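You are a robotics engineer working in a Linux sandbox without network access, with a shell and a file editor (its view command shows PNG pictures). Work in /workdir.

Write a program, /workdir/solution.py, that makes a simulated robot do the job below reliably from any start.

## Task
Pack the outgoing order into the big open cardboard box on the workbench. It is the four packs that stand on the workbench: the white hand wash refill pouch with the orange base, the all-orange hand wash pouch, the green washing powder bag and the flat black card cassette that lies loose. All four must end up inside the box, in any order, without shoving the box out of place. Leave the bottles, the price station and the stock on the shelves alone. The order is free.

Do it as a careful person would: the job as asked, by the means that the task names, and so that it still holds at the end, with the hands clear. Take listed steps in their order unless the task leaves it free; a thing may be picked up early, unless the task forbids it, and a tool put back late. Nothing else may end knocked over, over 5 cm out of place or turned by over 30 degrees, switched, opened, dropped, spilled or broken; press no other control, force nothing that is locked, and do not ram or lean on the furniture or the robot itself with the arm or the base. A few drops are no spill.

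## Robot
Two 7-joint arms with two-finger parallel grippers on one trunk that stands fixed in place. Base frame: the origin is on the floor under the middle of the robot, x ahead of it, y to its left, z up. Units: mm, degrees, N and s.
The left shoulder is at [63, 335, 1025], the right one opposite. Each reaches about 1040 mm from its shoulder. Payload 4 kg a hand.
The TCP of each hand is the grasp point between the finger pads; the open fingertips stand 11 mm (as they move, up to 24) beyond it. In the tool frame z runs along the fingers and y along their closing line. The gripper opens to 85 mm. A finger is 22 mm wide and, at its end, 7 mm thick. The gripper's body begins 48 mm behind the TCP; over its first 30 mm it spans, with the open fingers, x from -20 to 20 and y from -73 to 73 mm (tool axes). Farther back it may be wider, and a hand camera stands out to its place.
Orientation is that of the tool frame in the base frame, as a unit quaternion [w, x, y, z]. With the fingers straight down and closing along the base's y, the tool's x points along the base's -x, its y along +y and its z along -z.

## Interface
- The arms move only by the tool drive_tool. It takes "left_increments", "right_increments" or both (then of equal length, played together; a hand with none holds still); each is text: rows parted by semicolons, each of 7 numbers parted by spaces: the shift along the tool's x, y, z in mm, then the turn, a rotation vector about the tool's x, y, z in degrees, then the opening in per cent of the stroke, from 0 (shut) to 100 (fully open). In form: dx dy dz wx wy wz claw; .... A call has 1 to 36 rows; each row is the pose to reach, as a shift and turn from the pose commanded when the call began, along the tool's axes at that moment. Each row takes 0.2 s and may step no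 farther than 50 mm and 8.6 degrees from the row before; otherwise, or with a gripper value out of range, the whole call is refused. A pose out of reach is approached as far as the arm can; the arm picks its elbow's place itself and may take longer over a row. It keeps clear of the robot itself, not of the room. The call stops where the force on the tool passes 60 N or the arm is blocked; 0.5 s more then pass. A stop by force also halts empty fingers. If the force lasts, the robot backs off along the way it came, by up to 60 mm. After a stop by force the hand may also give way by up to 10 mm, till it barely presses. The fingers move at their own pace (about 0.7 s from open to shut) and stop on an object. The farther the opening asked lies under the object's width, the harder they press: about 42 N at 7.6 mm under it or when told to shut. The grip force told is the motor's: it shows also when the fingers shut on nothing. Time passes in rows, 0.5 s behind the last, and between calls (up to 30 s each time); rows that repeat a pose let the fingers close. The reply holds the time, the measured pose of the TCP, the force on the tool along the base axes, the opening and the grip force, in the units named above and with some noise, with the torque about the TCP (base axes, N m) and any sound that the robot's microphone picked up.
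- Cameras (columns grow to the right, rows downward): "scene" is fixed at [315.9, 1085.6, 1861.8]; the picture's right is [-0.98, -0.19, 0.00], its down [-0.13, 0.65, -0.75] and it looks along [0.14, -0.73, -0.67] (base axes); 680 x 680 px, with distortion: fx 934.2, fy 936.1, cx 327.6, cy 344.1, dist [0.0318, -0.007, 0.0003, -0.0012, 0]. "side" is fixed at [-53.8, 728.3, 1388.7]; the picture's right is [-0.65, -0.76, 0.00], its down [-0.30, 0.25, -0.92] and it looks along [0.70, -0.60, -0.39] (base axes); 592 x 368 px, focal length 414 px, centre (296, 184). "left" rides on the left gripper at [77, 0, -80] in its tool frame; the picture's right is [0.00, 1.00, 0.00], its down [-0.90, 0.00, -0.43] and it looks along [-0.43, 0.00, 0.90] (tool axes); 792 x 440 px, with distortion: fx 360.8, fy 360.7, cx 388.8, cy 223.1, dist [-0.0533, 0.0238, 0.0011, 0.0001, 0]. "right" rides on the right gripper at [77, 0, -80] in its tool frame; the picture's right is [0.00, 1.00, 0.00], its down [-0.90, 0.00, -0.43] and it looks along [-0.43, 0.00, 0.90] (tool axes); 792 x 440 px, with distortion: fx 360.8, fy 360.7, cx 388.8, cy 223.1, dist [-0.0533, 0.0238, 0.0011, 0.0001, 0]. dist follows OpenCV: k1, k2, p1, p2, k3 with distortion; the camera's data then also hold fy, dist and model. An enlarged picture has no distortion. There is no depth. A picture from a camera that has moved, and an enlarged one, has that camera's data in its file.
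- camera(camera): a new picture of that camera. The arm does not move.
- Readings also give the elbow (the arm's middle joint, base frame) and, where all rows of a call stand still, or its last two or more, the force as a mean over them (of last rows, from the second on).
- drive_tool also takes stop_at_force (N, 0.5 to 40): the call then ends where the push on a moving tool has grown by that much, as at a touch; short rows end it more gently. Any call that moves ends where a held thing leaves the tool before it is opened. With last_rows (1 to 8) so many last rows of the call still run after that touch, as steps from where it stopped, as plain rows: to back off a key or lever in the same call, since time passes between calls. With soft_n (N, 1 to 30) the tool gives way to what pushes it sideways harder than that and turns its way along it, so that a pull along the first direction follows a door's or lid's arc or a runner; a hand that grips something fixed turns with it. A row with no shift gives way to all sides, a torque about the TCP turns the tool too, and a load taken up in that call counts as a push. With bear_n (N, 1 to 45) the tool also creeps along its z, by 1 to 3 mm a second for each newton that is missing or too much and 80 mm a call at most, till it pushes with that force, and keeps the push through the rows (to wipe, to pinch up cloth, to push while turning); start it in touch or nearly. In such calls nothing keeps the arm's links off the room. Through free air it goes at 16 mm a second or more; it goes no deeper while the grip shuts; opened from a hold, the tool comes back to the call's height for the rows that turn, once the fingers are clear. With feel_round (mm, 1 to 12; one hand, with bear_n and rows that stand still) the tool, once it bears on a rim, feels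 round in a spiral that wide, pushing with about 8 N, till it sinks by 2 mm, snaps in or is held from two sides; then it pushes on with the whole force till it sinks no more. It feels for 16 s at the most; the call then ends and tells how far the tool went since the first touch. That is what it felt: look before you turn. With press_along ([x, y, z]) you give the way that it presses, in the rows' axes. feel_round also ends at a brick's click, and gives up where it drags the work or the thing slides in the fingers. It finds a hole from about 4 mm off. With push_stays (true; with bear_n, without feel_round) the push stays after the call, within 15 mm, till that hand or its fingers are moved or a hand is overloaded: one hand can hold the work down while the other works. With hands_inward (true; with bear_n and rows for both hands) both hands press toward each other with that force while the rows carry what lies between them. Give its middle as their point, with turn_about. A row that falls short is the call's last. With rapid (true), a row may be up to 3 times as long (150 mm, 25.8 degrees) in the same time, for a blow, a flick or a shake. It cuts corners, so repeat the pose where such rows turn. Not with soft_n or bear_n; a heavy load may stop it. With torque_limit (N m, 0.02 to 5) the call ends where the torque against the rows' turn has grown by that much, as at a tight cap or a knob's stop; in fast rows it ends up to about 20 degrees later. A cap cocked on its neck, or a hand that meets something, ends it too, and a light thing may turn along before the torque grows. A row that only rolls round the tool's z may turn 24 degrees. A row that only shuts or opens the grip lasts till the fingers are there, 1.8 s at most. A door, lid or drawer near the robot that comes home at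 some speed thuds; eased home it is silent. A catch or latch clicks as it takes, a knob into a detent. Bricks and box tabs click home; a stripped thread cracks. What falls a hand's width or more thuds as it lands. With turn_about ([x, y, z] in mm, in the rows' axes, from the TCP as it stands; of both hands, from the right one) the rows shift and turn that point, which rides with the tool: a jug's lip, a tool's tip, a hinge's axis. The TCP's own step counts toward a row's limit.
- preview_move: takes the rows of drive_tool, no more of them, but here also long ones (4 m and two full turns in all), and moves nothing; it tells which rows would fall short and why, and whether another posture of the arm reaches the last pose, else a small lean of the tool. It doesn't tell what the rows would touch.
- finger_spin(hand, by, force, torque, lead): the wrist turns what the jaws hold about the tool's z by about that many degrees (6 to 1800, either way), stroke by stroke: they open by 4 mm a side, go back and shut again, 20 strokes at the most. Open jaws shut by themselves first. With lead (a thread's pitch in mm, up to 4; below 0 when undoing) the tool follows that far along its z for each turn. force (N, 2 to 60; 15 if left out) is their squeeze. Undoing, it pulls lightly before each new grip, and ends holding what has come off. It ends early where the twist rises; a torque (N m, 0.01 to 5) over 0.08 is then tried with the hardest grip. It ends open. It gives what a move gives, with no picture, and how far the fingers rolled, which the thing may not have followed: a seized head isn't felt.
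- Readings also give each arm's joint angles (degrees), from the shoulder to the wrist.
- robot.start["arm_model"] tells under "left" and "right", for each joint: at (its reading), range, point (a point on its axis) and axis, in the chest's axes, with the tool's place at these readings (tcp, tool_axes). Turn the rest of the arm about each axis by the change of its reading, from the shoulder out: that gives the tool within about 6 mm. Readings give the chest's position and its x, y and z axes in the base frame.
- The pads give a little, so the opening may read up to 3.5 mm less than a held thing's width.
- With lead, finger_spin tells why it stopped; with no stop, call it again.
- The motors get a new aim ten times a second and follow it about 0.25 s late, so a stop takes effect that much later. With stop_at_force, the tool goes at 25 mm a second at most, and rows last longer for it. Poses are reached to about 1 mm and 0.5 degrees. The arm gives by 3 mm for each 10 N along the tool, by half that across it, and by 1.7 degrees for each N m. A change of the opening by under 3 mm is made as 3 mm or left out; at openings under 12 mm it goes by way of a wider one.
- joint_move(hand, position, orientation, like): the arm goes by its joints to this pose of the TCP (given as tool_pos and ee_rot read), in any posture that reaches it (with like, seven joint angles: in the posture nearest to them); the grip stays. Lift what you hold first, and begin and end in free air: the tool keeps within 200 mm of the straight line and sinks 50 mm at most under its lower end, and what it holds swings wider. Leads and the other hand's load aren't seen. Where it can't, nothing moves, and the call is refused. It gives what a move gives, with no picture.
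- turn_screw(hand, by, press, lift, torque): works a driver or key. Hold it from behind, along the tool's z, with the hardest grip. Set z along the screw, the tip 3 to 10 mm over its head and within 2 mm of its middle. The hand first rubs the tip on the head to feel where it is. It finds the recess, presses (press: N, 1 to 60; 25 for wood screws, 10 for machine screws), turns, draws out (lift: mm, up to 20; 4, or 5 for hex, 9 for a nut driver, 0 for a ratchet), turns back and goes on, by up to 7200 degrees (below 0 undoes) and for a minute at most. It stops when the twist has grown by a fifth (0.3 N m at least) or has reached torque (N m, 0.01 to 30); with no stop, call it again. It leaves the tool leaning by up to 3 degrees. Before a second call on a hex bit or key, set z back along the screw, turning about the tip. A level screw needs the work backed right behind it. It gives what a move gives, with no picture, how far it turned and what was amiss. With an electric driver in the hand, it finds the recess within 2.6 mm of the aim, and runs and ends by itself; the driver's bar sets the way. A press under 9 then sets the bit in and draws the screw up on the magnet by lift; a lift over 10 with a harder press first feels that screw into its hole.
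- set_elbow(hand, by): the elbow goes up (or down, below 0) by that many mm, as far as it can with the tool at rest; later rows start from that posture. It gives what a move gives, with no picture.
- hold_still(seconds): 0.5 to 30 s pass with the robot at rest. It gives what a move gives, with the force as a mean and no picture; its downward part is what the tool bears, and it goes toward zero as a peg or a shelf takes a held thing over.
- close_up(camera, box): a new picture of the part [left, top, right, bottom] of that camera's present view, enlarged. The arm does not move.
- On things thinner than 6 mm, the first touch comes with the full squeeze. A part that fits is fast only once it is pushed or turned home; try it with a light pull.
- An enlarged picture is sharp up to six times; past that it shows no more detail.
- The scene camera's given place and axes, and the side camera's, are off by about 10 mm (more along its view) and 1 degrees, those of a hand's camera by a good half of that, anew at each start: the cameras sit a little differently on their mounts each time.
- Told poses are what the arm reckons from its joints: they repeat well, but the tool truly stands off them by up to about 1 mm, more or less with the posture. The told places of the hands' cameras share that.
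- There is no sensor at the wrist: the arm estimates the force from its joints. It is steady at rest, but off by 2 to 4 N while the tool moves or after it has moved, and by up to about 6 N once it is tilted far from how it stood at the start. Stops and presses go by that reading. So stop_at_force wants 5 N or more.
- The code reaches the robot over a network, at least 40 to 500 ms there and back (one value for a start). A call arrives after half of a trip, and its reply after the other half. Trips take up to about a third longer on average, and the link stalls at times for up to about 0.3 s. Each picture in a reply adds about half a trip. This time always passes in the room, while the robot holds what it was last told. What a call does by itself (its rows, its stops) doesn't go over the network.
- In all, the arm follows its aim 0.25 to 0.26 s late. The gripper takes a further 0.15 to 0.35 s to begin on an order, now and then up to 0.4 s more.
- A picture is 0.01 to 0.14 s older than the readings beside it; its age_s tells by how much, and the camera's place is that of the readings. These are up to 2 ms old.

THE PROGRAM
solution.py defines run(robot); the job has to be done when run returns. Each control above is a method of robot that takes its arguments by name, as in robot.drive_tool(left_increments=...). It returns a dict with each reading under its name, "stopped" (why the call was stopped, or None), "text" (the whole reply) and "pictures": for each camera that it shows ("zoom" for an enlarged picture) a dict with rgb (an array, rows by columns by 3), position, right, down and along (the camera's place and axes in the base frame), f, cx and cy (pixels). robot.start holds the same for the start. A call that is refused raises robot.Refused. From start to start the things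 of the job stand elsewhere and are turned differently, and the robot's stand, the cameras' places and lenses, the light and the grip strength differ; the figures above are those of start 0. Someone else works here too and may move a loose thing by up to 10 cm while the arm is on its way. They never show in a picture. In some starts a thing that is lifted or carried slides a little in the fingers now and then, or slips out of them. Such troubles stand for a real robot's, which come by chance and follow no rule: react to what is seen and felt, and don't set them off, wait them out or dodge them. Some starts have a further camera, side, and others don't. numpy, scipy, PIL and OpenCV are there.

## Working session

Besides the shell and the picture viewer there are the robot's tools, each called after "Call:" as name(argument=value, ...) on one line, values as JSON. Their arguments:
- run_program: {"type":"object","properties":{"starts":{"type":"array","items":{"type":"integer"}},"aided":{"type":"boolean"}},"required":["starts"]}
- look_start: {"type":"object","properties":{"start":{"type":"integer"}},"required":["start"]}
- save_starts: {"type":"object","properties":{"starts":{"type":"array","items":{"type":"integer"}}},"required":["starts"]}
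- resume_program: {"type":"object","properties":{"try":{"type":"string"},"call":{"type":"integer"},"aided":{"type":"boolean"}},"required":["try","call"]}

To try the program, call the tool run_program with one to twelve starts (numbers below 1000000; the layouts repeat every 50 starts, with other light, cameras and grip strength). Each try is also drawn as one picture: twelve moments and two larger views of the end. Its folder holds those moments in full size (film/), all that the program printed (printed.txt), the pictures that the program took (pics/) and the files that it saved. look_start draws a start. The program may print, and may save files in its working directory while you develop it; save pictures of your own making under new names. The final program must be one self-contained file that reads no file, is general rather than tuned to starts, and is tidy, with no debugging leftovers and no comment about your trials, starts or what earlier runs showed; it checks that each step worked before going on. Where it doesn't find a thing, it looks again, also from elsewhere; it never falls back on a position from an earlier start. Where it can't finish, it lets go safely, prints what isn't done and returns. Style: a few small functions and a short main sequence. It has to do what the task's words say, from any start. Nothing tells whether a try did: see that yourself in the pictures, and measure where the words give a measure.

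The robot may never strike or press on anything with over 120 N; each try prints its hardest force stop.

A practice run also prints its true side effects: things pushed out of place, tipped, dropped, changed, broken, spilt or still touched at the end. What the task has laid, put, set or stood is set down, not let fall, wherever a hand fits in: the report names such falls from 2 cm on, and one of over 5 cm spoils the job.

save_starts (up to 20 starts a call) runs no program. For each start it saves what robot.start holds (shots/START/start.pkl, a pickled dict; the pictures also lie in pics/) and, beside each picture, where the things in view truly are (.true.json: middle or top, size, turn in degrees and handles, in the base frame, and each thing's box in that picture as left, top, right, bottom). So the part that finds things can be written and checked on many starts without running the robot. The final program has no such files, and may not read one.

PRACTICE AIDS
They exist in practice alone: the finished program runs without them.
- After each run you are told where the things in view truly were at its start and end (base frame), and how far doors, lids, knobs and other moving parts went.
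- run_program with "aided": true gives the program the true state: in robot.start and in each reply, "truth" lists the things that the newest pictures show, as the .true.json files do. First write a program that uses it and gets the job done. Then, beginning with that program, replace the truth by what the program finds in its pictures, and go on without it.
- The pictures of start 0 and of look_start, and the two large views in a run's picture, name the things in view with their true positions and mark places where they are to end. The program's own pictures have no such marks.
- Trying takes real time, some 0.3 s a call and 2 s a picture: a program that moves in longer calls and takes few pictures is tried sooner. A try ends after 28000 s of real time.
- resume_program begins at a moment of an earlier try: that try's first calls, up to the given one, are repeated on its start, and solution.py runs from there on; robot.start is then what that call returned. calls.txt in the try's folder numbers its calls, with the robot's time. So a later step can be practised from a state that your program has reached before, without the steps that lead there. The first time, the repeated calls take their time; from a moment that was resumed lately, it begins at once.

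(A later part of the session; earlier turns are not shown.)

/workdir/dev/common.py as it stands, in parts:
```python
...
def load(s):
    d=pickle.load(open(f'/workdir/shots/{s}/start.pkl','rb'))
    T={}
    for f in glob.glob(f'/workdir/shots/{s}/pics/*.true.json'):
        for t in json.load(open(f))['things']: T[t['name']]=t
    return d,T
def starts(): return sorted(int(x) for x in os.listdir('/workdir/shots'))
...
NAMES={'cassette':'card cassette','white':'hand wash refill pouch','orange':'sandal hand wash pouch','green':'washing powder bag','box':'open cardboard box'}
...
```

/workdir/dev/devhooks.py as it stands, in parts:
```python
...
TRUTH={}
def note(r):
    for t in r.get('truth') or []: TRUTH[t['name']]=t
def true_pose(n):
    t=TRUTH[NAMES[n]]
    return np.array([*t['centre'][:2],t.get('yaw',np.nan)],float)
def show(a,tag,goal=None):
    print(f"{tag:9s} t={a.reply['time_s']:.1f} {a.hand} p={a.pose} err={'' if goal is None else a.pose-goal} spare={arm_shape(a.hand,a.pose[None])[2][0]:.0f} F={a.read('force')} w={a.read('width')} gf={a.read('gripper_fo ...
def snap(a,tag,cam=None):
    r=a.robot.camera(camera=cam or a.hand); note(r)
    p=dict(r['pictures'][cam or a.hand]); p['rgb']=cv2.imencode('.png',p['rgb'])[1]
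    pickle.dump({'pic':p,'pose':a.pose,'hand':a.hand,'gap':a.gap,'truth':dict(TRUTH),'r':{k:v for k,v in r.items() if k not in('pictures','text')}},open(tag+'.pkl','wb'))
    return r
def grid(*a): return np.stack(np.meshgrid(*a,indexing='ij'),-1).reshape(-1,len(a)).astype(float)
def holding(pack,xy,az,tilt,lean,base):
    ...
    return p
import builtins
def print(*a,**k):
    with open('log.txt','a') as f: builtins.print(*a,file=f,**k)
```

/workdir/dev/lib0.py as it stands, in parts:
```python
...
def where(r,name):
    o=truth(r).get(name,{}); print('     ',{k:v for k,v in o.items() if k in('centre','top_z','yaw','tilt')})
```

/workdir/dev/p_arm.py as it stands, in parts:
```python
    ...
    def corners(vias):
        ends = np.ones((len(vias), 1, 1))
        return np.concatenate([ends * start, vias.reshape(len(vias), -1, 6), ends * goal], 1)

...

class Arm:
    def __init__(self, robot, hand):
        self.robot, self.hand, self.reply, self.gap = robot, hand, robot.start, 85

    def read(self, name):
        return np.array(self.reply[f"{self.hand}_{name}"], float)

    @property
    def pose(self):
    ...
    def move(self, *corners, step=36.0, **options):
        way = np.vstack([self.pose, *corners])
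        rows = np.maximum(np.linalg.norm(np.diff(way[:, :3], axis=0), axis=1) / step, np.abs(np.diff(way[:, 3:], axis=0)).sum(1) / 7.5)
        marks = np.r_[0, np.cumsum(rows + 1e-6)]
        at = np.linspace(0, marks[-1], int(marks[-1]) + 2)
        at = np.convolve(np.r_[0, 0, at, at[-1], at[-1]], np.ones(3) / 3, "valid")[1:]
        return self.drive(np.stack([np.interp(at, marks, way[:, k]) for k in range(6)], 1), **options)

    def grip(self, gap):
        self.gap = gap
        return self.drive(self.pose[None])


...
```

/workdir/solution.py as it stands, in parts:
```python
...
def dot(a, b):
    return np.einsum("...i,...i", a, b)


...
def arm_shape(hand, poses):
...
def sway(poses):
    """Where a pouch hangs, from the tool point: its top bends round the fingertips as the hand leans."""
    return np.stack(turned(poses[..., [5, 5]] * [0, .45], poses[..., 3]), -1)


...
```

```bash
cd /workdir/dev; cp p_geom.py old_geom.py; cp p_arm.py old_arm.py
cat > p_geom.py <<'EOF'
from dataclasses import dataclass, replace

import cv2
import numpy as np
from scipy.optimize import least_squares
from scipy.spatial.transform import Rotation

BENCH, FLOOR, RIM = 760.0, 765.0, 1000.0
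SIDE = {"left": 1, "right": -1}
UPPER_ARM, FOREARM, WRIST = 420.8, 314.4, 309.5
FLIP = Rotation.from_euler("x", 180, degrees=True)
UP = np.array([0, 0, 1.0, 0, 0, 0])
RANDOM = np.random.default_rng(0)


@dataclass(eq=False)
class Thing:
    name: str
    size: tuple
    pose: np.ndarray = None
    plan: np.ndarray = None
    packed: bool = False

    @property
    def soft(self):
        return self.size[2] > 100

    @property
    def hand(self):
        return "left" if self.pose[1] > 0 else "right"


def wrap(angle, period=360):
    return (angle + period / 2) % period - period / 2


def turned(points, angle):
    c, s = np.cos(np.radians(angle)), np.sin(np.radians(angle))
    x, y = points[..., 0], points[..., 1]
    return c * x - s * y, s * x + c * y


def heading(angle):
    return np.stack([np.cos(np.radians(angle)), np.sin(np.radians(angle))], -1)


def placed(points, poses):
    x, y = turned(points, poses[..., 2:])
    return np.stack(np.broadcast_arrays(x + poses[..., :1], y + poses[..., 1:2], points[..., 2]), -1)


def dot(a, b):
    return np.einsum("...i,...i", a, b)


def unit(v):
    return v / np.sqrt(dot(v, v) + 1e-9)[..., None]


def minimise(cost, guess, spread, count=160, rounds=12):
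    mean, spread = np.array(guess, float), np.array(spread, float)
    best, least = mean, np.inf
    for _ in range(rounds):
        trials = np.vstack([best, mean + spread * RANDOM.standard_normal((count, len(mean)))])
        costs = cost(trials)
        elite = trials[np.argsort(costs)[:count // 8]]
        best, least = elite[0], costs.min()
        mean, spread = elite.mean(0), .35 * spread + .7 * elite.std(0)
    return best, least


def attitude(poses):
    return Rotation.from_euler("ZXY", poses[..., [3, 5, 4]] * [1, 1, -1], degrees=True) * FLIP


def tool_axes(poses):
    (ca, ct, cl), (sa, st, sl) = (np.moveaxis(f(np.radians(poses[..., 3:])), -1, 0) for f in (np.cos, np.sin))
    x = np.stack([ca * ct + sa * sl * st, sa * ct - ca * sl * st, cl * st], -1)
    y = np.stack([sa * cl, -ca * cl, -sl], -1)
    return np.stack([x, y, np.cross(x, y)], -2)


def shoulder(hand):
    return np.array([63, 334.5 * SIDE[hand], 1025])


def bearing(hand, xy):
    d = xy[..., :2] - shoulder(hand)[:2]
    return np.degrees(np.arctan2(d[..., 1], d[..., 0]))


def hand_spheres(gap):
    tip = 24 - 13 * (gap / 85) ** 3
    finger = [(7, gap / 2 + 4, tip - 4, 5), (-7, gap / 2 + 4, tip - 4, 5), (0, gap / 2 + 3, tip - 24, 11),
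              (0, gap / 2 + 14, tip - 52, 17), (0, 29 + .32 * gap, tip - 71, 18), (0, 44 + .14 * gap, tip - 90, 20),
              (58, 27, -158, 28)]
    body = [(0, 0, -70, 22), (0, 0, -130, 45), (0, 0, -185, 40), (0, 0, -235, 40), (0, 0, -295, 48),
            (-43, 0, -102, 24), (81, 0, -102, 26)]
    return np.array(finger + [(x, -y, z, r) for x, y, z, r in finger] + body)


def pack_spheres(pack):
    w, t, h = pack.size
    if not pack.soft:
        return np.array([(x * (w / 2 - 12), y * (t / 2 - 12), BENCH + h / 2, h / 2) for x in (-1, 0, 1) for y in (-1, 1)])
    return np.array([(x * (w / 2 - 48), 0, BENCH + z, t / 2) for x in (-1, 1) for z in (t / 2, 85)]
                    + [(x * (w / 2 - 20), 0, BENCH + 12, 12) for x in (-1, 1)]
                    + [(x * (w / 2 - 10), 0, BENCH + h - z, 12) for x in (-1, 1) for z in (10, 65, 130)])


def solids(thing):
    x, y, yaw = thing.pose
    w, t, h = thing.size
    if thing.name == "box":
        return [(x, y, yaw, w / 2 + 8, t / 2 + 8, RIM, 8), (x, y, yaw, w / 2 + 21, t / 2 + 21, RIM - 70, 21)]
    if thing.soft:
        return [(x, y, yaw, w / 2 - 18, t / 2 - 6, BENCH + .6 * h, 999), (x, y, yaw, w / 2 - 6, 6, FLOOR + h, 999)]
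    return [(x, y, yaw, w / 2 - 4, t / 2 - 4, FLOOR + h, 999)]


def clearance(centres, radii, things):
    least = np.full(centres.shape[:-1], 999.0)
    for x, y, yaw, half_x, half_y, top, wall in (block for thing in things for block in solids(thing)):
        u, v = turned(centres - [x, y, 0], -yaw)
        u, v, above = abs(u) - half_x, abs(v) - half_y, centres[..., 2] - top
        beside = np.where((u > 0) & (v > 0), np.sqrt(u * u + v * v), np.maximum(u, v))
        beside = np.maximum(beside, -beside - wall)
        corner = np.sqrt(beside * beside + above * above)
        least = np.minimum(least, np.where((beside > 0) & (above > 0), corner, np.maximum(beside, above)))
    return (least - radii).min(-1)


def hand_body(hand, poses, gap):
    axes = tool_axes(poses)
    x, z = axes[..., 0, :], axes[..., 2, :]
    reach = poses[..., :3] - WRIST * z - shoulder(hand)
    span = np.sqrt(dot(reach, reach))
    out = unit(reach)
    across = unit(np.cross([0, 0, 1], out))
    along = np.minimum((UPPER_ARM ** 2 - FOREARM ** 2 + span ** 2) / (2 * span), UPPER_ARM)[..., None]
    fore = unit(reach - out * along - np.cross(out, across) * np.sqrt(UPPER_ARM ** 2 - along ** 2))
    bend = np.degrees(np.arccos(np.clip(dot(fore, z), -1, 1)))
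    twist = np.degrees(np.arctan2(dot(z, across), dot(z, np.cross(across, fore))))
    roll = np.degrees(np.arctan2(dot(np.cross(fore, x), z), dot(fore, x)))
    spare = np.min([731 - span, span - 300, 2 * (115 - bend), 2 * (bend - 8), 125 - abs(twist), 160 - abs(roll)], 0)
    spheres = hand_spheres(gap)
    forearm = (shoulder(hand) + reach)[..., None, :] - fore[..., None, :] * [[70], [150]]
    centres = np.concatenate([poses[..., None, :3] + spheres[:, :3] @ axes, forearm], -2)
    return centres, np.append(spheres[:, 3], [45, 45]), spare


def sway(pack, poses):
    """Where a pouch hangs, from the tool point: its top bends round the fingertips as the hand leans."""
    return heading(poses[..., 3] + 90) * poses[..., 5:] * .45 * pack.soft


def pack_body(pack, grasps, poses):
    spheres = pack_spheres(pack)
    keep = [1, 1, 1, 1, 0, 0] if pack.soft else 1
    start, end = (p[..., :3] + np.insert(sway(pack, p), 2, 0, -1) for p in (grasps, poses))
    held = (placed(spheres, pack.pose) - start[..., None, :]) @ tool_axes(grasps * keep).swapaxes(-1, -2)
    return end[..., None, :] + held @ tool_axes(poses * keep), spheres[:, 3]


def short(value, wish, need):
    return (np.clip(wish - value, 0, wish - need) / (wish - need)) ** 2 + np.maximum(need - value, 0)
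EOF
cat > p_plan.py <<'EOF'


def between(corners, steps):
    share = np.linspace(0, 1, steps + 1)[1:, None]
    legs = corners[..., :-1, None, :] * (1 - share) + corners[..., 1:, None, :] * share
    return legs.reshape(*corners.shape[:-2], -1, corners.shape[-1])


def at_level(pack, grasps, poses, level):
    centres, radii = pack_body(pack, grasps, poses)
    return poses + UP * (level - (centres[..., 2] - radii).min(-1))[:, None]


def above(pack, grasps, poses, back, incline):
    out = bearing(pack.hand, poses)
    tilt, lean = (incline[:, None] * heading(out - poses[:, 3])).T
    high = poses + np.c_[-back[:, None] * heading(out), 0 * back, 0 * back, tilt, lean]
    high[:, :2] += sway(pack, poses) - sway(pack, high)
    return at_level(pack, grasps, high, RIM + 30)


def transfer(pack, box, plans):
    """The tool's way from grasp to release: grasp, lifted, high, over the box, nearly down, down."""
    face, tilt, lean, along, back, incline, u, v, turn, pitch, lean_in, back_in, incline_in = plans.T
    az = bearing(pack.hand, pack.pose) + face
    az, tilt = az + wrap(pack.pose[2] - az, 180), np.clip(tilt, -10, 42)
    cos, sin = heading(tilt).T
    depth = np.minimum(30, 50 * cos - 20 * abs(sin) - 4) if pack.soft else 6 + 0 * cos
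    at = pack.pose[:2] + heading(az) * np.clip(along, -42, 42)[:, None] * (not pack.soft)
    grasp = np.c_[at, BENCH + pack.size[2] - depth, az, tilt, lean * pack.soft]
    spot = box.pose[:2] + np.c_[turned(np.c_[u, v], box.pose[2])]
    down = np.c_[spot, 0 * u, bearing(pack.hand, spot) + turn, tilt + pitch * (not pack.soft), lean_in * pack.soft]
    for pose in (grasp, down):
        pose[:, :2] -= sway(pack, pose)
    down = at_level(pack, grasp, down, FLOOR)
    high, over = above(pack, grasp, grasp, abs(back), incline), above(pack, grasp, down, back_in, incline_in)
    return np.stack([grasp, grasp + 40 * UP, high, over, down + 40 * UP, down], 1)


def trouble(pack, box, others, plans, parts=False):
    way = transfer(pack, box, plans)
    poses = np.concatenate([way[:, :2], between(way[:, 1:3], 3), way[:, 2:4].mean(1, keepdims=True),
                            way[:, 3:4], between(way[:, 3:5], 3), way[:, 5:]], 1)
    centres, radii, spare = hand_body(pack.hand, poses, 60 if pack.soft else 85)
    body, sizes = pack_body(pack, way[:, :1], poses)
    room = clearance(body, sizes, [box, *others])
    room[:, :5] += np.maximum(12 - room[:, :1], 0)
    inside = np.abs(turned(body[:, -1].mean(1) - [*box.pose[:2], 0], -box.pose[2])).T - np.array(box.size[:2]) / 2 + 50
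    fall = 0 if pack.soft else body[:, -1, :, 2].mean(1) - FLOOR - pack.size[2] / 2
    swing = abs(poses[..., 4] - poses[:, :1, 4]).max(1) * pack.soft
    terms = [short(spare.min(1), 15, 0), short(clearance(centres, radii, [box, *others]).min(1), 28, 8),
             short(room[:, :5].min(1), 25, 8), short(room[:, 5:].min(1), 25, 10), 5 * np.maximum(inside.max(1), 0),
             short(-abs(poses[..., 5]).max(1), -25, -45), short(-swing, 0, -15), short(-fall, 0, -42) + fall / 20,
             (way[:, [0, 5], 5] ** 2).sum(1) / 45 ** 2, ((plans[:, 1] - 15) / 45) ** 2,
             ((plans / [300, 1e9, 150, 100, 200, 60, 1e9, 1e9, 250, 150, 150, 250, 60]) ** 2).sum(1)]
    return np.array(np.broadcast_arrays(*terms)) if parts else sum(terms)


def plan_one(pack, box, others, pull):
    cost = lambda plans: trouble(pack, box, others, plans) - plans[:, 6:8] @ pull
    guess, spread = [0, 20, 0, 0, 20, 5, 0, 0, 0, 0, 0, 10, 5], [50, 14, 15, 25, 40, 10, 80, 55, 55, 15, 18, 35, 12]
    pack.plan, _ = minimise(cost, guess, spread, 240, 18)
    return trouble(pack, box, others, pack.plan[None])[0]


def as_packed(pack, box):
    way = transfer(pack, box, pack.plan[None])[0]
    return replace(pack, pose=np.r_[pack_body(pack, way[0], way[5])[0].mean(0)[:2], way[5, 3]], packed=True)


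def plan_all(packs, box):
    best, least = [], np.inf
    for attempt in range(10):
        todo = [replace(p) for p in packs if not p.packed]
        done, worst = [p for p in packs if p.packed], 0
        while todo and worst < least:
            for pack in todo:
                others = [p for p in todo + done if p is not pack]
                cost = plan_one(pack, box, others, RANDOM.normal(0, .004, 2))
                if cost < 7:
                    break
            todo.remove(pack)
            done.append(as_packed(pack, box))
            worst = max(worst, cost)
        if worst < least:
            best, least = done, worst
        if least < 2.5 + .5 * attempt:
            break
    return best, least, attempt
EOF
cat > t_plan.py <<'EOF'
from common import *
exec(open('p_geom.py').read()+open('p_plan.py').read())
import time,sys
np.set_printoptions(precision=1, suppress=True, linewidth=190)
def things(T):
    P=lambda n:np.array([*T[NAMES[n]]['centre'][:2],T[NAMES[n]]['yaw']],float)
    box=Thing('box',(365,275,240),P('box'))
    return box,[Thing('cassette',(114,74,30),P('cassette')),Thing('green',(160,78,220),P('green')),Thing('orange',(135,74,225),P('orange')),Thing('white',(125,72,225),P('white'))]
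if __name__=='__main__':
  p=np.array([1,2,3,40,20,-30.]); assert np.allclose(tool_axes(p),attitude(p).as_matrix().T)
  for s in [int(a) for a in sys.argv[1:]] or starts():
    d,T=load(s); box,packs=things(T); t=time.process_time()
    best,least,att=plan_all(packs,box)
    print(s,box.pose,f'worst {least:.1f} attempts {att+1} {time.process_time()-t:.1f}s',[p.name for p in best],flush=True)
    if least>5 or len(sys.argv)>1:
        for k,b in enumerate(best):
            p=[q for q in packs if q.name==b.name][0]
            others=best[:k]+[q for q in packs if q.name in [x.name for x in best[k+1:]]]
            print('   ',b.name[:4],b.plan.round(),trouble(p,box,others,b.plan[None],True)[:,0])
EOF
export OMP_NUM_THREADS=1 OPENBLAS_NUM_THREADS=1; time python t_plan.py 0 1 8 15 24 38 20
```

```text
0 [716.  21.  78.] worst 1.5 attempts 1 1.6s ['cassette', 'green', 'orange', 'white']
    cass [  2.  15.  -1.   1.   3.  -1.  74. -31.  -1.  -0.  -1.   7.   3.] [0. 0. 0. 0. 0. 0. 0. 0. 0. 0. 0.]
    gree [ -0.  29.   3.  -1.  -4.   1. -34. -37. -11.   1.   5.  58.   2.] [0.  0.  0.  0.  0.  0.  0.  0.  0.  0.1 0.1]
    oran [ -27.   17.   -2.  -11.   28.   -3. -101.   46.  -67.   -4.    0.   23.   12.] [0.  0.  0.  0.  0.  0.  0.1 0.  0.  0.  0.2]
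    whit [ 33.  42.  -6.  -8.  57.  11. 100.  71.  30.   6.  19.  25.   9.] [0.  0.1 0.  0.4 0.  0.  0.3 0.  0.2 0.4 0.2]
1 [589. -45.   9.] worst 1.2 attempts 1 1.6s ['cassette', 'green', 'orange', 'white']
    cass [  4.  11.  -4.   3.   3.  -1. -83.  38.   2.   0.   4.  -1.  -1.] [0. 0. 0. 0. 0. 0. 0. 0. 0. 0. 0.]
    gree [ -7.  23.  -2.   6.  10.   1.  13. -63.  27.   4.  -7.  38.   1.] [0. 0. 0. 0. 0. 0. 0. 0. 0. 0. 0.]
    oran [-11.  23.  -1.  -1.   8.   4.  55.  42.   3.  -0.  -1.  22.   1.] [0. 0. 0. 0. 0. 0. 0. 0. 0. 0. 0.]
    whit [ -29.   24.    6.   16.  -56.    4. -118.  -57.  -67.   23.  -16.   -1.   12.] [0.  0.2 0.  0.4 0.  0.  0.1 0.  0.1 0.  0.3]
8 [869.  80. -97.] worst 12.5 attempts 10 15.6s ['cassette', 'green', 'orange', 'white']
    cass [-39.  23.   0.  -6.   4.  -3. -86.  15.  -2.   1. -21.  16.  15.] [0.2 0.5 0.  0.  0.  0.  0.  0.1 0.  0.  0.1]
    gree [-15.  42.  -0.   2. -23.   6.  21.  34.  -8. -13.   3.  86.   3.] [0.  0.  0.  0.  0.  0.  0.  0.  0.  0.4 0.2]
    oran [ 30.  43.  -6. -17.  16.  -4. 112.   0. -19.  -4. -11.  42.  11.] [0.  0.3 0.  0.3 0.  0.  0.4 0.  0.1 0.4 0.1]
    whit [-22.  49.  -4.  -7.  -8. -10. -17. -82.  21.  15.  15.   1.  17.] [0.8 7.5 0.  1.6 0.  0.  1.7 0.  0.1 0.6 0.1]
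15 [888.  71. -87.] worst 23.0 attempts 10 18.1s ['cassette', 'green', 'orange', 'white']
    cass [-43.  20.   6.  10.  -9.   6. -72.  16. -13.   9. -11.  19.  11.] [0.1 0.3 0.  0.  0.  0.  0.  0.4 0.  0.  0.1]
    gree [ 21.  42.  -4.  -1. -23.  -0.  33.   6.  -4.   2.  -0.  79.   5.] [0.  0.  0.  0.  0.  0.  0.1 0.  0.  0.4 0.1]
    oran [ 47.  48.  -8.  -7. -27.   1. 115. -11. -43.  -8.  12.  35.  16.] [0.2 0.8 0.  0.9 0.  0.  0.6 0.  0.1 0.5 0.2]
    whit [ -78.   44.   -2.  -35.   48.   22. -123.  -76.  -20.   27.   16.   -1.   19.] [ 0.5  4.6  0.  12.8  0.   0.   4.1  0.   0.1  0.4  0.5]
24 [ 912.   29. -157.] worst 12.4 attempts 10 16.7s ['cassette', 'green', 'white', 'orange']
    cass [45. 22.  9.  9. -7. -1. 53.  7. -5.  8. -3. 19. 12.] [0.2 0.4 0.  0.  0.  0.  0.  0.3 0.  0.  0.1]
    gree [ -8.  42.   1.   6.   5.  -2. -36. -32.  -9.  14.  24.  47.  10.] [0.  0.  0.  0.  0.  0.  0.4 0.  0.3 0.4 0.1]
    whit [-15.  43.   2. -22.  26.   4. -13.  83.  27. -29. -35.  72.   4.] [0.  0.  0.  0.7 0.  0.4 0.1 0.  0.6 0.4 0.3]
    oran [-41.  31.   1.  -0.  76.  -4.  99.  81. -33.  29.   4.  39.  17.] [0.7 4.5 0.  5.8 0.  0.  0.9 0.  0.  0.1 0.3]
38 [917.  77.  75.] worst 27.0 attempts 10 28.0s ['green', 'orange', 'white', 'cassette']
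    gree [  6.  43.  -7. -14. -25.  12. -88. -12.  25.   1. -21.  73.   6.] [0.  0.1 0.  0.  0.  0.  0.1 0.  0.2 0.4 0.2]
    oran [ -4.  45.  -2.  12.  33.  -2.  34.  16. -29.  -2.  37.  63.   7.] [0.2 0.7 0.  0.  0.  0.6 0.2 0.  0.7 0.4 0.2]
    whit [ -9.  40.   3.  17.  18.  12. -43.  76. -32.  14.  13.  -2.  18.] [ 0.   2.5  0.  13.3  0.   0.   1.2  0.   0.1  0.3  0.2]
    cass [ 63.   7.  16.  53.  27.   8. 125.  16.  -2.  24. -30.   0.  20.] [ 0.6 24.3  0.   0.3  0.   0.   0.   1.1  0.   0.   0.6]
20 [ 653. -109.   81.] worst 2.0 attempts 1 1.5s ['cassette', 'green', 'orange', 'white']
    cass [  7.  23.   4. -25.  -9.  -1. -94. -19.  14.  -0.  -6.  16.   5.] [0.  0.1 0.  0.  0.  0.  0.  0.  0.  0.  0.1]
    gree [ 2. 28.  1.  1.  0.  2. 14. -8.  4.  4. -2. 41.  1.] [0.  0.  0.  0.  0.  0.  0.  0.  0.  0.1 0. ]
    oran [106.  21. -13. -14.  58.  13. -79.  67.  40.  24.   5. -17.   5.] [0.  0.8 0.  0.7 0.  0.  0.1 0.  0.1 0.  0.3]
    whit [  5.  26.  -3. -17.  -5.  -0. 117. -36. -13.   7.   9.  28.   3.] [0.  0.1 0.  0.1 0.  0.  0.  0.  0.  0.1 0.1]
real	1m24.970s
user	1m15.975s
sys	0m7.827s
```

```bash
cd /workdir/dev; python - <<'EOF'
s=open('p_plan.py').read()
a=s.index('def plan_one'); 
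s=s[:a]+'''def plan_one(pack, box, others, corner):
    cost = lambda plans: trouble(pack, box, others, plans) - plans[:, 6:8] @ corner / 150
    guess = [0, 20, 0, 0, 20, 5, *corner * [70, 40], 0, 0, 0, 10, 5]
    pack.plan, _ = minimise(cost, guess, [50, 16, 15, 30, 40, 10, 55, 40, 55, 25, 20, 35, 12], 200, 20)
    return trouble(pack, box, others, pack.plan[None])[0]


def as_packed(pack, box):
    way = transfer(pack, box, pack.plan[None])[0]
    return replace(pack, pose=np.r_[pack_body(pack, way[0], way[5])[0].mean(0)[:2], way[5, 3]], packed=True)


def plan_all(packs, box):
    best, least = [], np.inf
    corners = np.array([(1, 1), (1, -1), (-1, 1), (-1, -1)])
    x, y = turned(corners * box.size[:2], box.pose[2])
    order = np.lexsort([-x, y < np.median(y)])
    for attempt in range(14):
        corner = dict(zip([p.name for p in packs], corners[order]))
        todo = [replace(p) for p in packs if not p.packed]
        done, worst = [p for p in packs if p.packed], 0
        while todo and worst < least:
            for pack in todo:
                others = [p for p in todo + done if p is not pack]
                cost = plan_one(pack, box, others, corner[pack.name])
                if cost < 7:
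                    break
            todo.remove(pack)
            done.append(as_packed(pack, box))
            worst = max(worst, cost)
        if worst < least:
            best, least = done, worst
        if least < 3 + .4 * attempt:
            break
        order = RANDOM.permutation(4)
    return best, least, attempt
'''
open('p_plan.py','w').write(s)
EOF
export OMP_NUM_THREADS=1 OPENBLAS_NUM_THREADS=1; (python t_plan.py 0 8 15 > out/a.txt &  python t_plan.py 24 38 20 > out/b.txt; wait); cat out/a.txt out/b.txt
```

```text
0 [716.  21.  78.] worst 0.9 attempts 1 1.3s ['cassette', 'green', 'orange', 'white']
    cass [  4.  16.   4.   1.   7.   2.  97. -42.  39.  -0.   1.  14.   7.] [0. 0. 0. 0. 0. 0. 0. 0. 0. 0. 0.]
    gree [ 10.  24.  -4.  -5.  -3.   1.   4.  32. -29.   3.   3.  30.   2.] [0. 0. 0. 0. 0. 0. 0. 0. 0. 0. 0.]
    oran [ -24.   29.    1.    6.  -23.    4. -111.  -38.    6.    1.  -16.   -9.    4.] [0.  0.2 0.  0.  0.  0.  0.1 0.  0.1 0.1 0. ]
    whit [ -0.  23.  -8.   9.  29.  14. -82.  76.  81.   5.   7.  -3.  24.] [0.  0.2 0.  0.3 0.  0.  0.1 0.  0.1 0.  0.4]
8 [869.  80. -97.] worst 3.6 attempts 6 8.9s ['cassette', 'green', 'orange', 'white']
    cass [ -7.  20.   1.  19.  -3.   9.  -5.   8. -24.   8.  -1.  26.  18.] [0.5 0.5 0.  0.  0.  0.  0.  0.4 0.  0.  0.2]
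    gree [ -44.   34.    1.   10.   -4.   12. -107.   28.  -23.   -0.   18.   78.    4.] [0.  0.  0.  0.1 0.  0.  0.1 0.  0.2 0.2 0.2]
    oran [ -4.  42.   3.   6.  -1.   0.  98.  39.   2.  -9. -14.  55.   8.] [0.  0.  0.  0.1 0.  0.  0.3 0.  0.1 0.4 0.1]
    whit [ 41.  29.   7.  16.  56.   1.  68. -61.  12.  29.   1.  30.  13.] [0.6 1.1 0.  0.8 0.  0.  0.7 0.  0.  0.1 0.2]
15 [888.  71. -87.] worst 10.6 attempts 14 20.9s ['cassette', 'green', 'orange', 'white']
    cass [-15.  14.  -4.  11. -13.   6. -28.   5. -27.  19.  -4.  24.  15.] [0.1 0.4 0.  0.  0.  0.  0.  0.8 0.  0.  0.1]
    gree [ 18.  39.  -4.  -4. -12.   3. -98.  59. -29. -17.  26.  46.   7.] [0.  0.1 0.  0.5 0.  0.1 0.2 0.  0.4 0.3 0.1]
    oran [ 23.  41.   5.   5.   3.  -2.  98.  -1.  15. -17. -13.  64.   8.] [0.  0.1 0.  0.  0.  0.  0.3 0.  0.1 0.3 0.1]
    whit [-37.  46.   6. -26.  54.  18.  38. -64. -13.  -3.  -9.  -4.  14.] [0.1 7.7 0.  1.1 0.  0.  0.9 0.  0.1 0.5 0.3]
24 [ 912.   29. -157.] worst 9.7 attempts 14 21.8s ['cassette', 'green', 'white', 'orange']
    cass [-31.  25. -25. -19.  32.   8.  48. -11.   2.   2.   7.   9.  14.] [0.1 0.6 0.  0.  0.  0.  0.  0.1 0.  0.1 0.2]
    gree [ -1.  42.  -1.  -1.  13.   3. -69. -26. -20.   1.  34.  57.   7.] [0.  0.  0.  0.1 0.  0.3 0.2 0.  0.6 0.4 0.1]
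    whit [ -3.  37.  -3.   5.  11.  -7.  77.  75. -38.  15.   8.  57.  11.] [0.  0.8 0.  0.5 0.  0.  0.3 0.  0.  0.2 0.1]
    oran [ 32.  43. -12.  32. -10.  -4.  75. -86.  30.  34.   3.  66.  11.] [0.2 0.9 0.  7.5 0.  0.  0.4 0.  0.1 0.4 0.3]
38 [917.  77.  75.] worst 17.3 attempts 14 30.4s ['green', 'orange', 'white', 'cassette']
    gree [  32.   42.   -8.   -0.   -1.   15. -107.  -10.   26.   14.  -18.   69.    7.] [0.1 0.1 0.  0.  0.  0.  0.2 0.  0.2 0.4 0.2]
    oran [ 44.  42.   5.  10. -13.  -1.  13.  10. -31.  12.  33.  84.   4.] [0.2 0.5 0.  0.  0.  0.2 0.  0.  0.6 0.4 0.2]
    whit [ -7.  40.  -9. -13.  34.  -1. -61.  75. -32. -26.   9.   1.  17.] [ 0.   1.9  0.  12.9  0.   0.   0.9  0.   0.1  0.3  0.2]
    cass [ 43.  -5.  14.  71.  41.   1. 117.  -6.   2.  41. -22.  52.  22.] [ 0.9 13.4  0.   0.   0.   0.   0.   2.   0.   0.2  0.9]
20 [ 653. -109.   81.] worst 0.3 attempts 1 1.4s ['cassette', 'green', 'orange', 'white']
    cass [ 11.  20.  -8. -23.  -8.  -0.  92. -26.  33.   0.  -3.   2.   1.] [0.  0.1 0.  0.  0.  0.  0.  0.  0.  0.  0.1]
    gree [  0.  28.   1.  -2.   4.   1.  21.  44. -20.  -3.  -7.  15.   2.] [0.  0.  0.  0.  0.  0.  0.  0.  0.  0.1 0. ]
    oran [  42.   21.  -14.   -0.  -33.   12. -101.  -63.   28.   -4.   -7.    4.    1.] [0.  0.  0.  0.  0.  0.  0.  0.  0.1 0.  0.1]
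    whit [   2.   11.   -2.    4.    8.    0. -112.   62.  -61.   -2.   -4.   -2.    6.] [0.  0.  0.  0.  0.  0.  0.  0.  0.  0.  0.1]
```

```bash
cd /workdir/dev; python - <<'EOF'
s=open('p_plan.py').read()
s=s.replace('''    grasp = np.c_[at, BENCH + pack.size[2] - depth, az, tilt, lean * pack.soft]
''','''    grasp = np.c_[at, BENCH + pack.size[2] - depth, az, tilt, lean * heading(out - az)[:, 1] * pack.soft]
''').replace('''    az = bearing(pack.hand, pack.pose) + face
    az, tilt = az + wrap(pack.pose[2] - az, 180), np.clip(tilt, -10, 42)
''','''    out = bearing(pack.hand, pack.pose)
    az, tilt = out + face + wrap(pack.pose[2] - out - face, 180), np.clip(tilt, -15, 42)
''').replace('''tilt + pitch * (not pack.soft), lean_in * pack.soft]''','''tilt + pitch * (not pack.soft),
                 lean_in * heading(-turn)[:, 1] * pack.soft]''')
s=s.replace('''    guess = [0, 20, 0, 0, 20, 5, *corner * [70, 40], 0, 0, 0, 10, 5]
    pack.plan, _ = minimise(cost, guess, [50, 16, 15, 30, 40, 10, 55, 40, 55, 25, 20, 35, 12], 200, 20)
    return''','''    turns = wrap(box.pose[2] - bearing(pack.hand, box.pose) + np.array([0, 90]), 180)
    spread = np.array([50, 16, 15, 30, 40, 10, 45, 35, 25, 25, 15, 35, 15])
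    tries = [minimise(cost, [0, 20, 5, 0, 20, 5, *corner * [80, 50], turn, 0, 10, 10, 10], spread, 120, 9) for turn in turns]
    pack.plan, _ = minimise(cost, min(tries, key=lambda found: found[1])[0], spread / 4, 120, 14)
    return''')
open('p_plan.py','w').write(s)
EOF
export OMP_NUM_THREADS=1 OPENBLAS_NUM_THREADS=1; (python t_plan.py 0 8 15 > out/a.txt &  python t_plan.py 24 38 20 > out/b.txt; wait); cat out/a.txt out/b.txt
```

```text
0 [716.  21.  78.] worst 0.5 attempts 1 1.7s ['cassette', 'green', 'orange', 'white']
    cass [  1.  16.   1.   3.  -3.   3.  98. -44.  40.   0.   9.  23.   5.] [0. 0. 0. 0. 0. 0. 0. 0. 0. 0. 0.]
    gree [ -3.  25.  -2.   0.  -3.   0.   7.  36. -31.  -1.   2.  25.   3.] [0. 0. 0. 0. 0. 0. 0. 0. 0. 0. 0.]
    oran [ 16.  18.   1.   4.   7.   3. -89. -74.  50. -13.  24.   9.  10.] [0.  0.  0.  0.  0.  0.  0.2 0.  0.2 0.  0.1]
    whit [  20.   15.    9.   -2.   44.   12. -102.   65.   87.    1.   -1.    0.   19.] [0.  0.  0.  0.  0.  0.  0.  0.  0.  0.  0.3]
8 [869.  80. -97.] worst 10.2 attempts 14 20.6s ['cassette', 'green', 'orange', 'white']
    cass [ 22.  20.   4.  16. -16.   8.   2.  10. -26.  10.   5.  12.  11.] [0.2 0.6 0.  0.  0.  0.  0.  0.4 0.  0.  0.1]
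    gree [ -58.   34.    3.   -2.   34.    1. -104.   18.  -28.   -3.   37.   64.    4.] [0.  0.  0.  0.1 0.  0.  0.1 0.  0.2 0.2 0.2]
    oran [ 10.  30.  -1.  -3. -19.  12. 101. -38.  12.  10.  24.  44.  11.] [0.  0.4 0.  0.3 0.  0.  0.5 0.  0.  0.1 0.1]
    whit [ 29.  43.  -6. -20.  28.  11. 116.  69.   7.  20.  58.  34.  14.] [1.  6.9 0.  0.7 0.  0.  0.8 0.  0.  0.4 0.3]
15 [888.  71. -87.] worst 3.9 attempts 4 5.4s ['cassette', 'green', 'orange', 'white']
    cass [ 21.  23.   2.  15. -18.   1. -49.  -1. -26.   6.  19.  -2.  14.] [0.1 0.5 0.  0.  0.  0.  0.  0.2 0.  0.  0.1]
    gree [  15.   36.   -1.    8.  -10.    6. -104.   62.  -27.   29.   55.   48.    9.] [0.  0.1 0.  0.9 0.  0.1 0.3 0.  0.3 0.2 0.3]
    oran [16. 42.  0.  1.  4.  3. 93. 11. 15. -3. 42. 87.  5.] [0.  0.  0.  0.  0.  0.  0.1 0.  0.1 0.4 0.2]
    whit [ 10.  41.   9.  -3. -44.  16.  36. -53.  31.  35.  -1.  46.  12.] [0.5 1.3 0.  1.  0.  0.  0.5 0.  0.  0.3 0.3]
24 [ 912.   29. -157.] worst 12.2 attempts 14 26.1s ['cassette', 'green', 'white', 'orange']
    cass [ 3. 16.  0. 28. 22.  5. 30. 12.  0. 18.  8. 39.  7.] [0.1 0.3 0.  0.  0.  0.  0.  0.8 0.  0.  0.2]
    gree [ 13.  42.   2.  -1.   1.   8. -58. -22. -21.  -9.  79.  62.   7.] [0.1 0.1 0.  0.  0.  0.1 0.2 0.  0.4 0.4 0.4]
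    whit [-3. 24.  1. -4. -3.  1. 99. 82. 28.  6. 35. 27. 16.] [0.  1.  0.  0.6 0.  0.  0.9 0.  0.1 0.  0.2]
    oran [ -0.  31.  -8. -61.  18.  -9. 113. -83.  24.  -1.   4.   2.  16.] [0.8 6.  0.  3.8 0.  0.  1.  0.  0.  0.1 0.5]
38 [917.  77.  75.] worst 26.5 attempts 14 35.6s ['green', 'white', 'orange', 'cassette']
    gree [ 54.  42.  11.   4.  24.   8. -99.  -8. -30.   2.  38.  84.   4.] [0.  0.  0.  0.  0.  0.  0.1 0.  0.2 0.4 0.3]
    whit [  3.  42.  -6. -10. -67.   9.   3.  63. -49.  34.  38.  -0.  20.] [0.1 9.3 0.  1.  0.  0.9 0.8 0.  0.4 0.4 0.4]
    oran [ -24.   44.    0.    4.  -22.    2. -122.   75.  -47.   10.   -4.   12.   20.] [ 0.9  3.5  0.  20.6  0.   0.   0.8  0.   0.   0.4  0.2]
    cass [ 15.  11. -13.  46.  19.   2. 108. -62.   8.  38. -14.  52.  20.] [ 1.3 20.5  0.   0.   0.   0.   0.   1.8  0.   0.   0.5]
20 [ 653. -109.   81.] worst 0.9 attempts 1 1.4s ['cassette', 'green', 'orange', 'white']
    cass [ -3.  23.  -3. -15.   3.   3.  93. -35.  30.  -0.   3.   0.   0.] [0.  0.2 0.  0.  0.  0.  0.  0.  0.  0.  0. ]
    gree [ -7.  28.   1.  -4.  -5.   1.  24.  43. -27. -10. -14.  24.   2.] [0.  0.  0.  0.  0.  0.  0.  0.  0.  0.1 0. ]
    oran [  24.   22.   11.   -3.   38.   13. -105.  -50.  -48.   -3.   -1.   32.    1.] [0.  0.  0.  0.  0.  0.  0.  0.  0.1 0.  0.2]
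    whit [  17.    5.   13.    5.  -19.    3. -111.   72.   21.    8.   -5.    1.    3.] [0.  0.4 0.  0.4 0.  0.  0.  0.  0.  0.  0. ]
```

```bash
cd /workdir/dev; python - <<'EOF'
s=open('old_arm.py').read()
s='\n\n'+s[s.index('class Arm'):s.index('\n\nRANDOM')]
open('p_arm.py','w').write(s)
d=open('devhooks.py').read()
d=d.replace("spare={arm_shape(a.hand,a.pose[None])[2][0]:.0f}","spare={hand_body(a.hand,a.pose[None],60)[2][0]:.0f}")
a=d.index('def grid'); b=d.index('import builtins')
open('devhooks.py','w').write(d[:a]+d[b:])
EOF
cat > e5.py <<'EOF'
def tr(n):
    t=TRUTH[NAMES[n]]; return {k:v for k,v in t.items() if k in('centre','yaw','tilt','top_z','foot_top_z')}
def run(robot):
    note(robot.start)
    arms={h:Arm(robot,h) for h in SIDE}
    home={h:np.array([500,s*450,1320,s*10,38,0.]) for h,s in SIDE.items()}
    for h,a in arms.items():
        s=SIDE[h]
        p=dict(robot.start['pictures'][h]); p['rgb']=cv2.imencode('.png',p['rgb'])[1]
        pickle.dump({'pic':p,'pose':a.pose,'hand':h,'gap':85,'truth':dict(TRUTH)},open(f'sv_{h}_0.pkl','wb'))
        sg=np.sign(a.pose[3])
        for k,g in enumerate(([500,s*300,1270,sg*80,20,-sg*28],[560,s*170,1340,-s*20,45,0],home[h])):
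            g=np.array(g,float); a.move(g); snap(a,f'sv_{h}_{k+1}')
    box=Thing('box',(365,275,240),pose=true_pose('box'))
    packs=[Thing('cassette',(114,74,30)),Thing('green',(160,78,220)),Thing('orange',(135,74,225)),Thing('white',(125,72,225))]
    for p in packs: p.pose=true_pose(p.name)
    plan=None; last=None; n=0
    while n<8 and not all(p.packed for p in packs):
        n+=1
        if not plan:
            plan,c,att=plan_all(packs,box); print('plan',c,att); plan=[p for p in plan if not [q for q in packs if q.name==p.name][0].packed]
        b=plan.pop(0); pack=[q for q in packs if q.name==b.name][0]; pack.plan=b.plan
        a=arms[pack.hand]
        if last not in(None,a): last.gap=85; last.move(home[last.hand])
        last=a
        way=transfer(pack,box,pack.plan[None])[0]
        print('==',pack.name,pack.pose,pack.plan.round(),'\n',way)
        hover=way[1]+(way[2]-way[1])*.2
        a.gap=85; a.move(way[2]); snap(a,f'high_{pack.name}_{n}'); a.move(hover); show(a,'hover',hover); snap(a,f'near_{pack.name}_{n}')
        old=pack.pose; pack.pose=true_pose(pack.name)
        if np.abs(pack.pose-old).max()>10:
            print('MOVED',old,pack.pose); plan=None; a.move(way[2]); continue
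        a.gap=60 if pack.soft else 85
        a.move(way[1],way[0],step=20); show(a,'grasp',way[0]); a.grip(0); show(a,'shut')
        ok=True
        for tag,ps in(('high',way[1:3]),('over',way[3:4]),('near',way[4:5])):
            ok=a.move(*ps,step=30); show(a,tag,ps[-1]); snap(a,f'carry_{pack.name}_{tag}_{n}'); print('     ',tr(pack.name))
            if not ok: break
        if not ok:
            print('STOPPED',a.reply['text']); robot.hold_still(seconds=2); a.gap=85; a.move(np.r_[a.pose[:2],max(a.pose[2],1200),a.pose[3:]]); snap(a,f'lost_{pack.name}_{n}'); 
            a.move(home[a.hand]); snap(a,f'lost2_{pack.name}_{n}'); snap(a,f'lost3_{pack.name}_{n}','scene');print('     ',TRUTH[NAMES[pack.name]])
            pack.packed=True; pack.pose=b.pose; continue
        a.move(way[5]-8*UP,step=5,stop_at_force=6); show(a,'down',way[5])
        a.grip(50 if pack.soft else 85)
        a.move(way[4],step=20); a.gap=a.gap; a.move(way[3]); a.gap=85; a.grip(85); snap(a,f'in_{pack.name}_{n}'); print('  IN ',b.pose,tr(pack.name))
        pack.packed=True; pack.pose=b.pose
    last.move(np.array([560,SIDE[last.hand]*170,1340,-SIDE[last.hand]*20,45,0])); snap(last,'final')
    print('END',a.reply['time_s'],box.pose,true_pose('box'))
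    for p in packs: print(p.name,tr(p.name))
EOF
cat p_geom.py p_plan.py p_arm.py devhooks.py e5.py > ../solution.py
```

```text
(no output)
```

Call:
run_program(starts=[0,1,15], aided=true)

```text
start 0: the program ran to its end; ended at 170 s after 87 calls; force stops 0; side effects: none; picture: runs/008_start0/film.png
truly, at the start (base frame, mm): card cassette middle [554.0, 319.0, 775.0], turned -165.0 degrees; open cardboard box middle [716.0, 21.0, 880.0], turned 78.0 degrees; sandal hand wash pouch middle [514.0, -434.0, 872.0], turned -136.0 degrees; washing powder bag middle [611.0, 484.0, 870.0], turned 58.0 degrees; hand wash refill pouch middle [768.0, -329.0, 872.0], turned -101.0 degrees
truly, at the end (base frame, mm): card cassette middle [776.0, 106.0, 781.0], turned -158.0 degrees; open cardboard box middle [716.0, 21.0, 880.0], turned 78.0 degrees; sandal hand wash pouch middle [773.0, -86.0, 878.0]; washing powder bag middle [681.0, 24.0, 875.0]; hand wash refill pouch middle [618.0, -49.0, 877.0]
truly, parts that move: left workbench drawer slides from 0 (shut) to 475 (open) mm: 0 at the start, 0 to 0 on the way, 0 at the end; middle workbench drawer slides from 0 (shut) to 475 (open) mm: 0 at the start, 0 to 0 on the way, 0 at the end; price station power key slides from 0 (shut) to 2 (open) mm: -0 at the start, -0 to -0 on the way, -0 at the end; price station print key slides from 0 (shut) to 2 (open) mm: -0 at the start, -0 to -0 on the way, -0 at the end; price station lid turns from 0 (shut) to 92 (open) degrees: -0 at the start, -0 to -0 on the way, -0 at the end; right workbench drawer slides from 0 (shut) to 475 (open) mm: 0 at the start, 0 to 0 on the way, 0 at the end

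start 1: the program ran to its end; ended at 144 s after 83 calls; force stops 0; side effects: card cassette was let fall 3 cm into its place; picture: runs/008_start1/film.png
truly, at the start (base frame, mm): card cassette middle [690.0, 471.0, 775.0], turned -26.0 degrees; open cardboard box middle [589.0, -45.0, 880.0], turned 9.0 degrees; sandal hand wash pouch middle [534.0, -511.0, 872.0], turned -104.0 degrees; washing powder bag middle [600.0, 228.0, 870.0], turned -170.0 degrees; hand wash refill pouch middle [780.0, -440.0, 872.0], turned -4.0 degrees
truly, at the end (base frame, mm): card cassette middle [696.0, 467.0, 775.0], turned -30.0 degrees; open cardboard box middle [590.0, -45.0, 880.0], turned 9.0 degrees; sandal hand wash pouch middle [693.0, -90.0, 877.0]; washing powder bag middle [484.0, -3.0, 875.0]; hand wash refill pouch middle [486.0, -127.0, 877.0]
truly, parts that move: price station power key slides from 0 (shut) to 2 (open) mm: -0 at the start, -0 to -0 on the way, -0 at the end; price station print key slides from 0 (shut) to 2 (open) mm: -0 at the start, -0 to -0 on the way, -0 at the end; price station lid turns from 0 (shut) to 92 (open) degrees: -0 at the start, -0 to -0 on the way, -0 at the end

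start 15: the program ran to its end; ended at 161 s after 87 calls; force stops 0; side effects: none; picture: runs/008_start15/film.png
truly, at the start (base frame, mm): card cassette middle [495.0, 476.0, 775.0], turned -98.0 degrees; open cardboard box middle [888.0, 71.0, 880.0], turned -87.0 degrees; sandal hand wash pouch middle [519.0, -214.0, 872.0], turned -121.0 degrees; washing powder bag middle [814.0, 363.0, 870.0], turned -157.0 degrees; hand wash refill pouch middle [728.0, -349.0, 872.0], turned 94.0 degrees
truly, at the end (base frame, mm): card cassette middle [888.0, 121.0, 781.0], turned -38.0 degrees; open cardboard box middle [888.0, 71.0, 880.0], turned -87.0 degrees; sandal hand wash pouch middle [889.0, -18.0, 877.0]; washing powder bag middle [944.0, 188.0, 874.0]; hand wash refill pouch middle [835.0, 32.0, 877.0]
truly, parts that move: left workbench drawer slides from 0 (shut) to 475 (open) mm: 0 at the start, 0 to 0 on the way, 0 at the end; middle workbench drawer slides from 0 (shut) to 475 (open) mm: 0 at the start, 0 to 0 on the way, 0 at the end; price station power key slides from 0 (shut) to 2 (open) mm: -0 at the start, -0 to -0 on the way, -0 at the end; price station lid turns from 0 (shut) to 92 (open) degrees: -0 at the start, -0 to -0 on the way, -0 at the end; price station print key slides from 0 (shut) to 2 (open) mm: -0 at the start, -0 to -0 on the way, -0 at the end; right workbench drawer slides from 0 (shut) to 475 (open) mm: 0 at the start, 0 to 0 on the way, 0 at the end
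```

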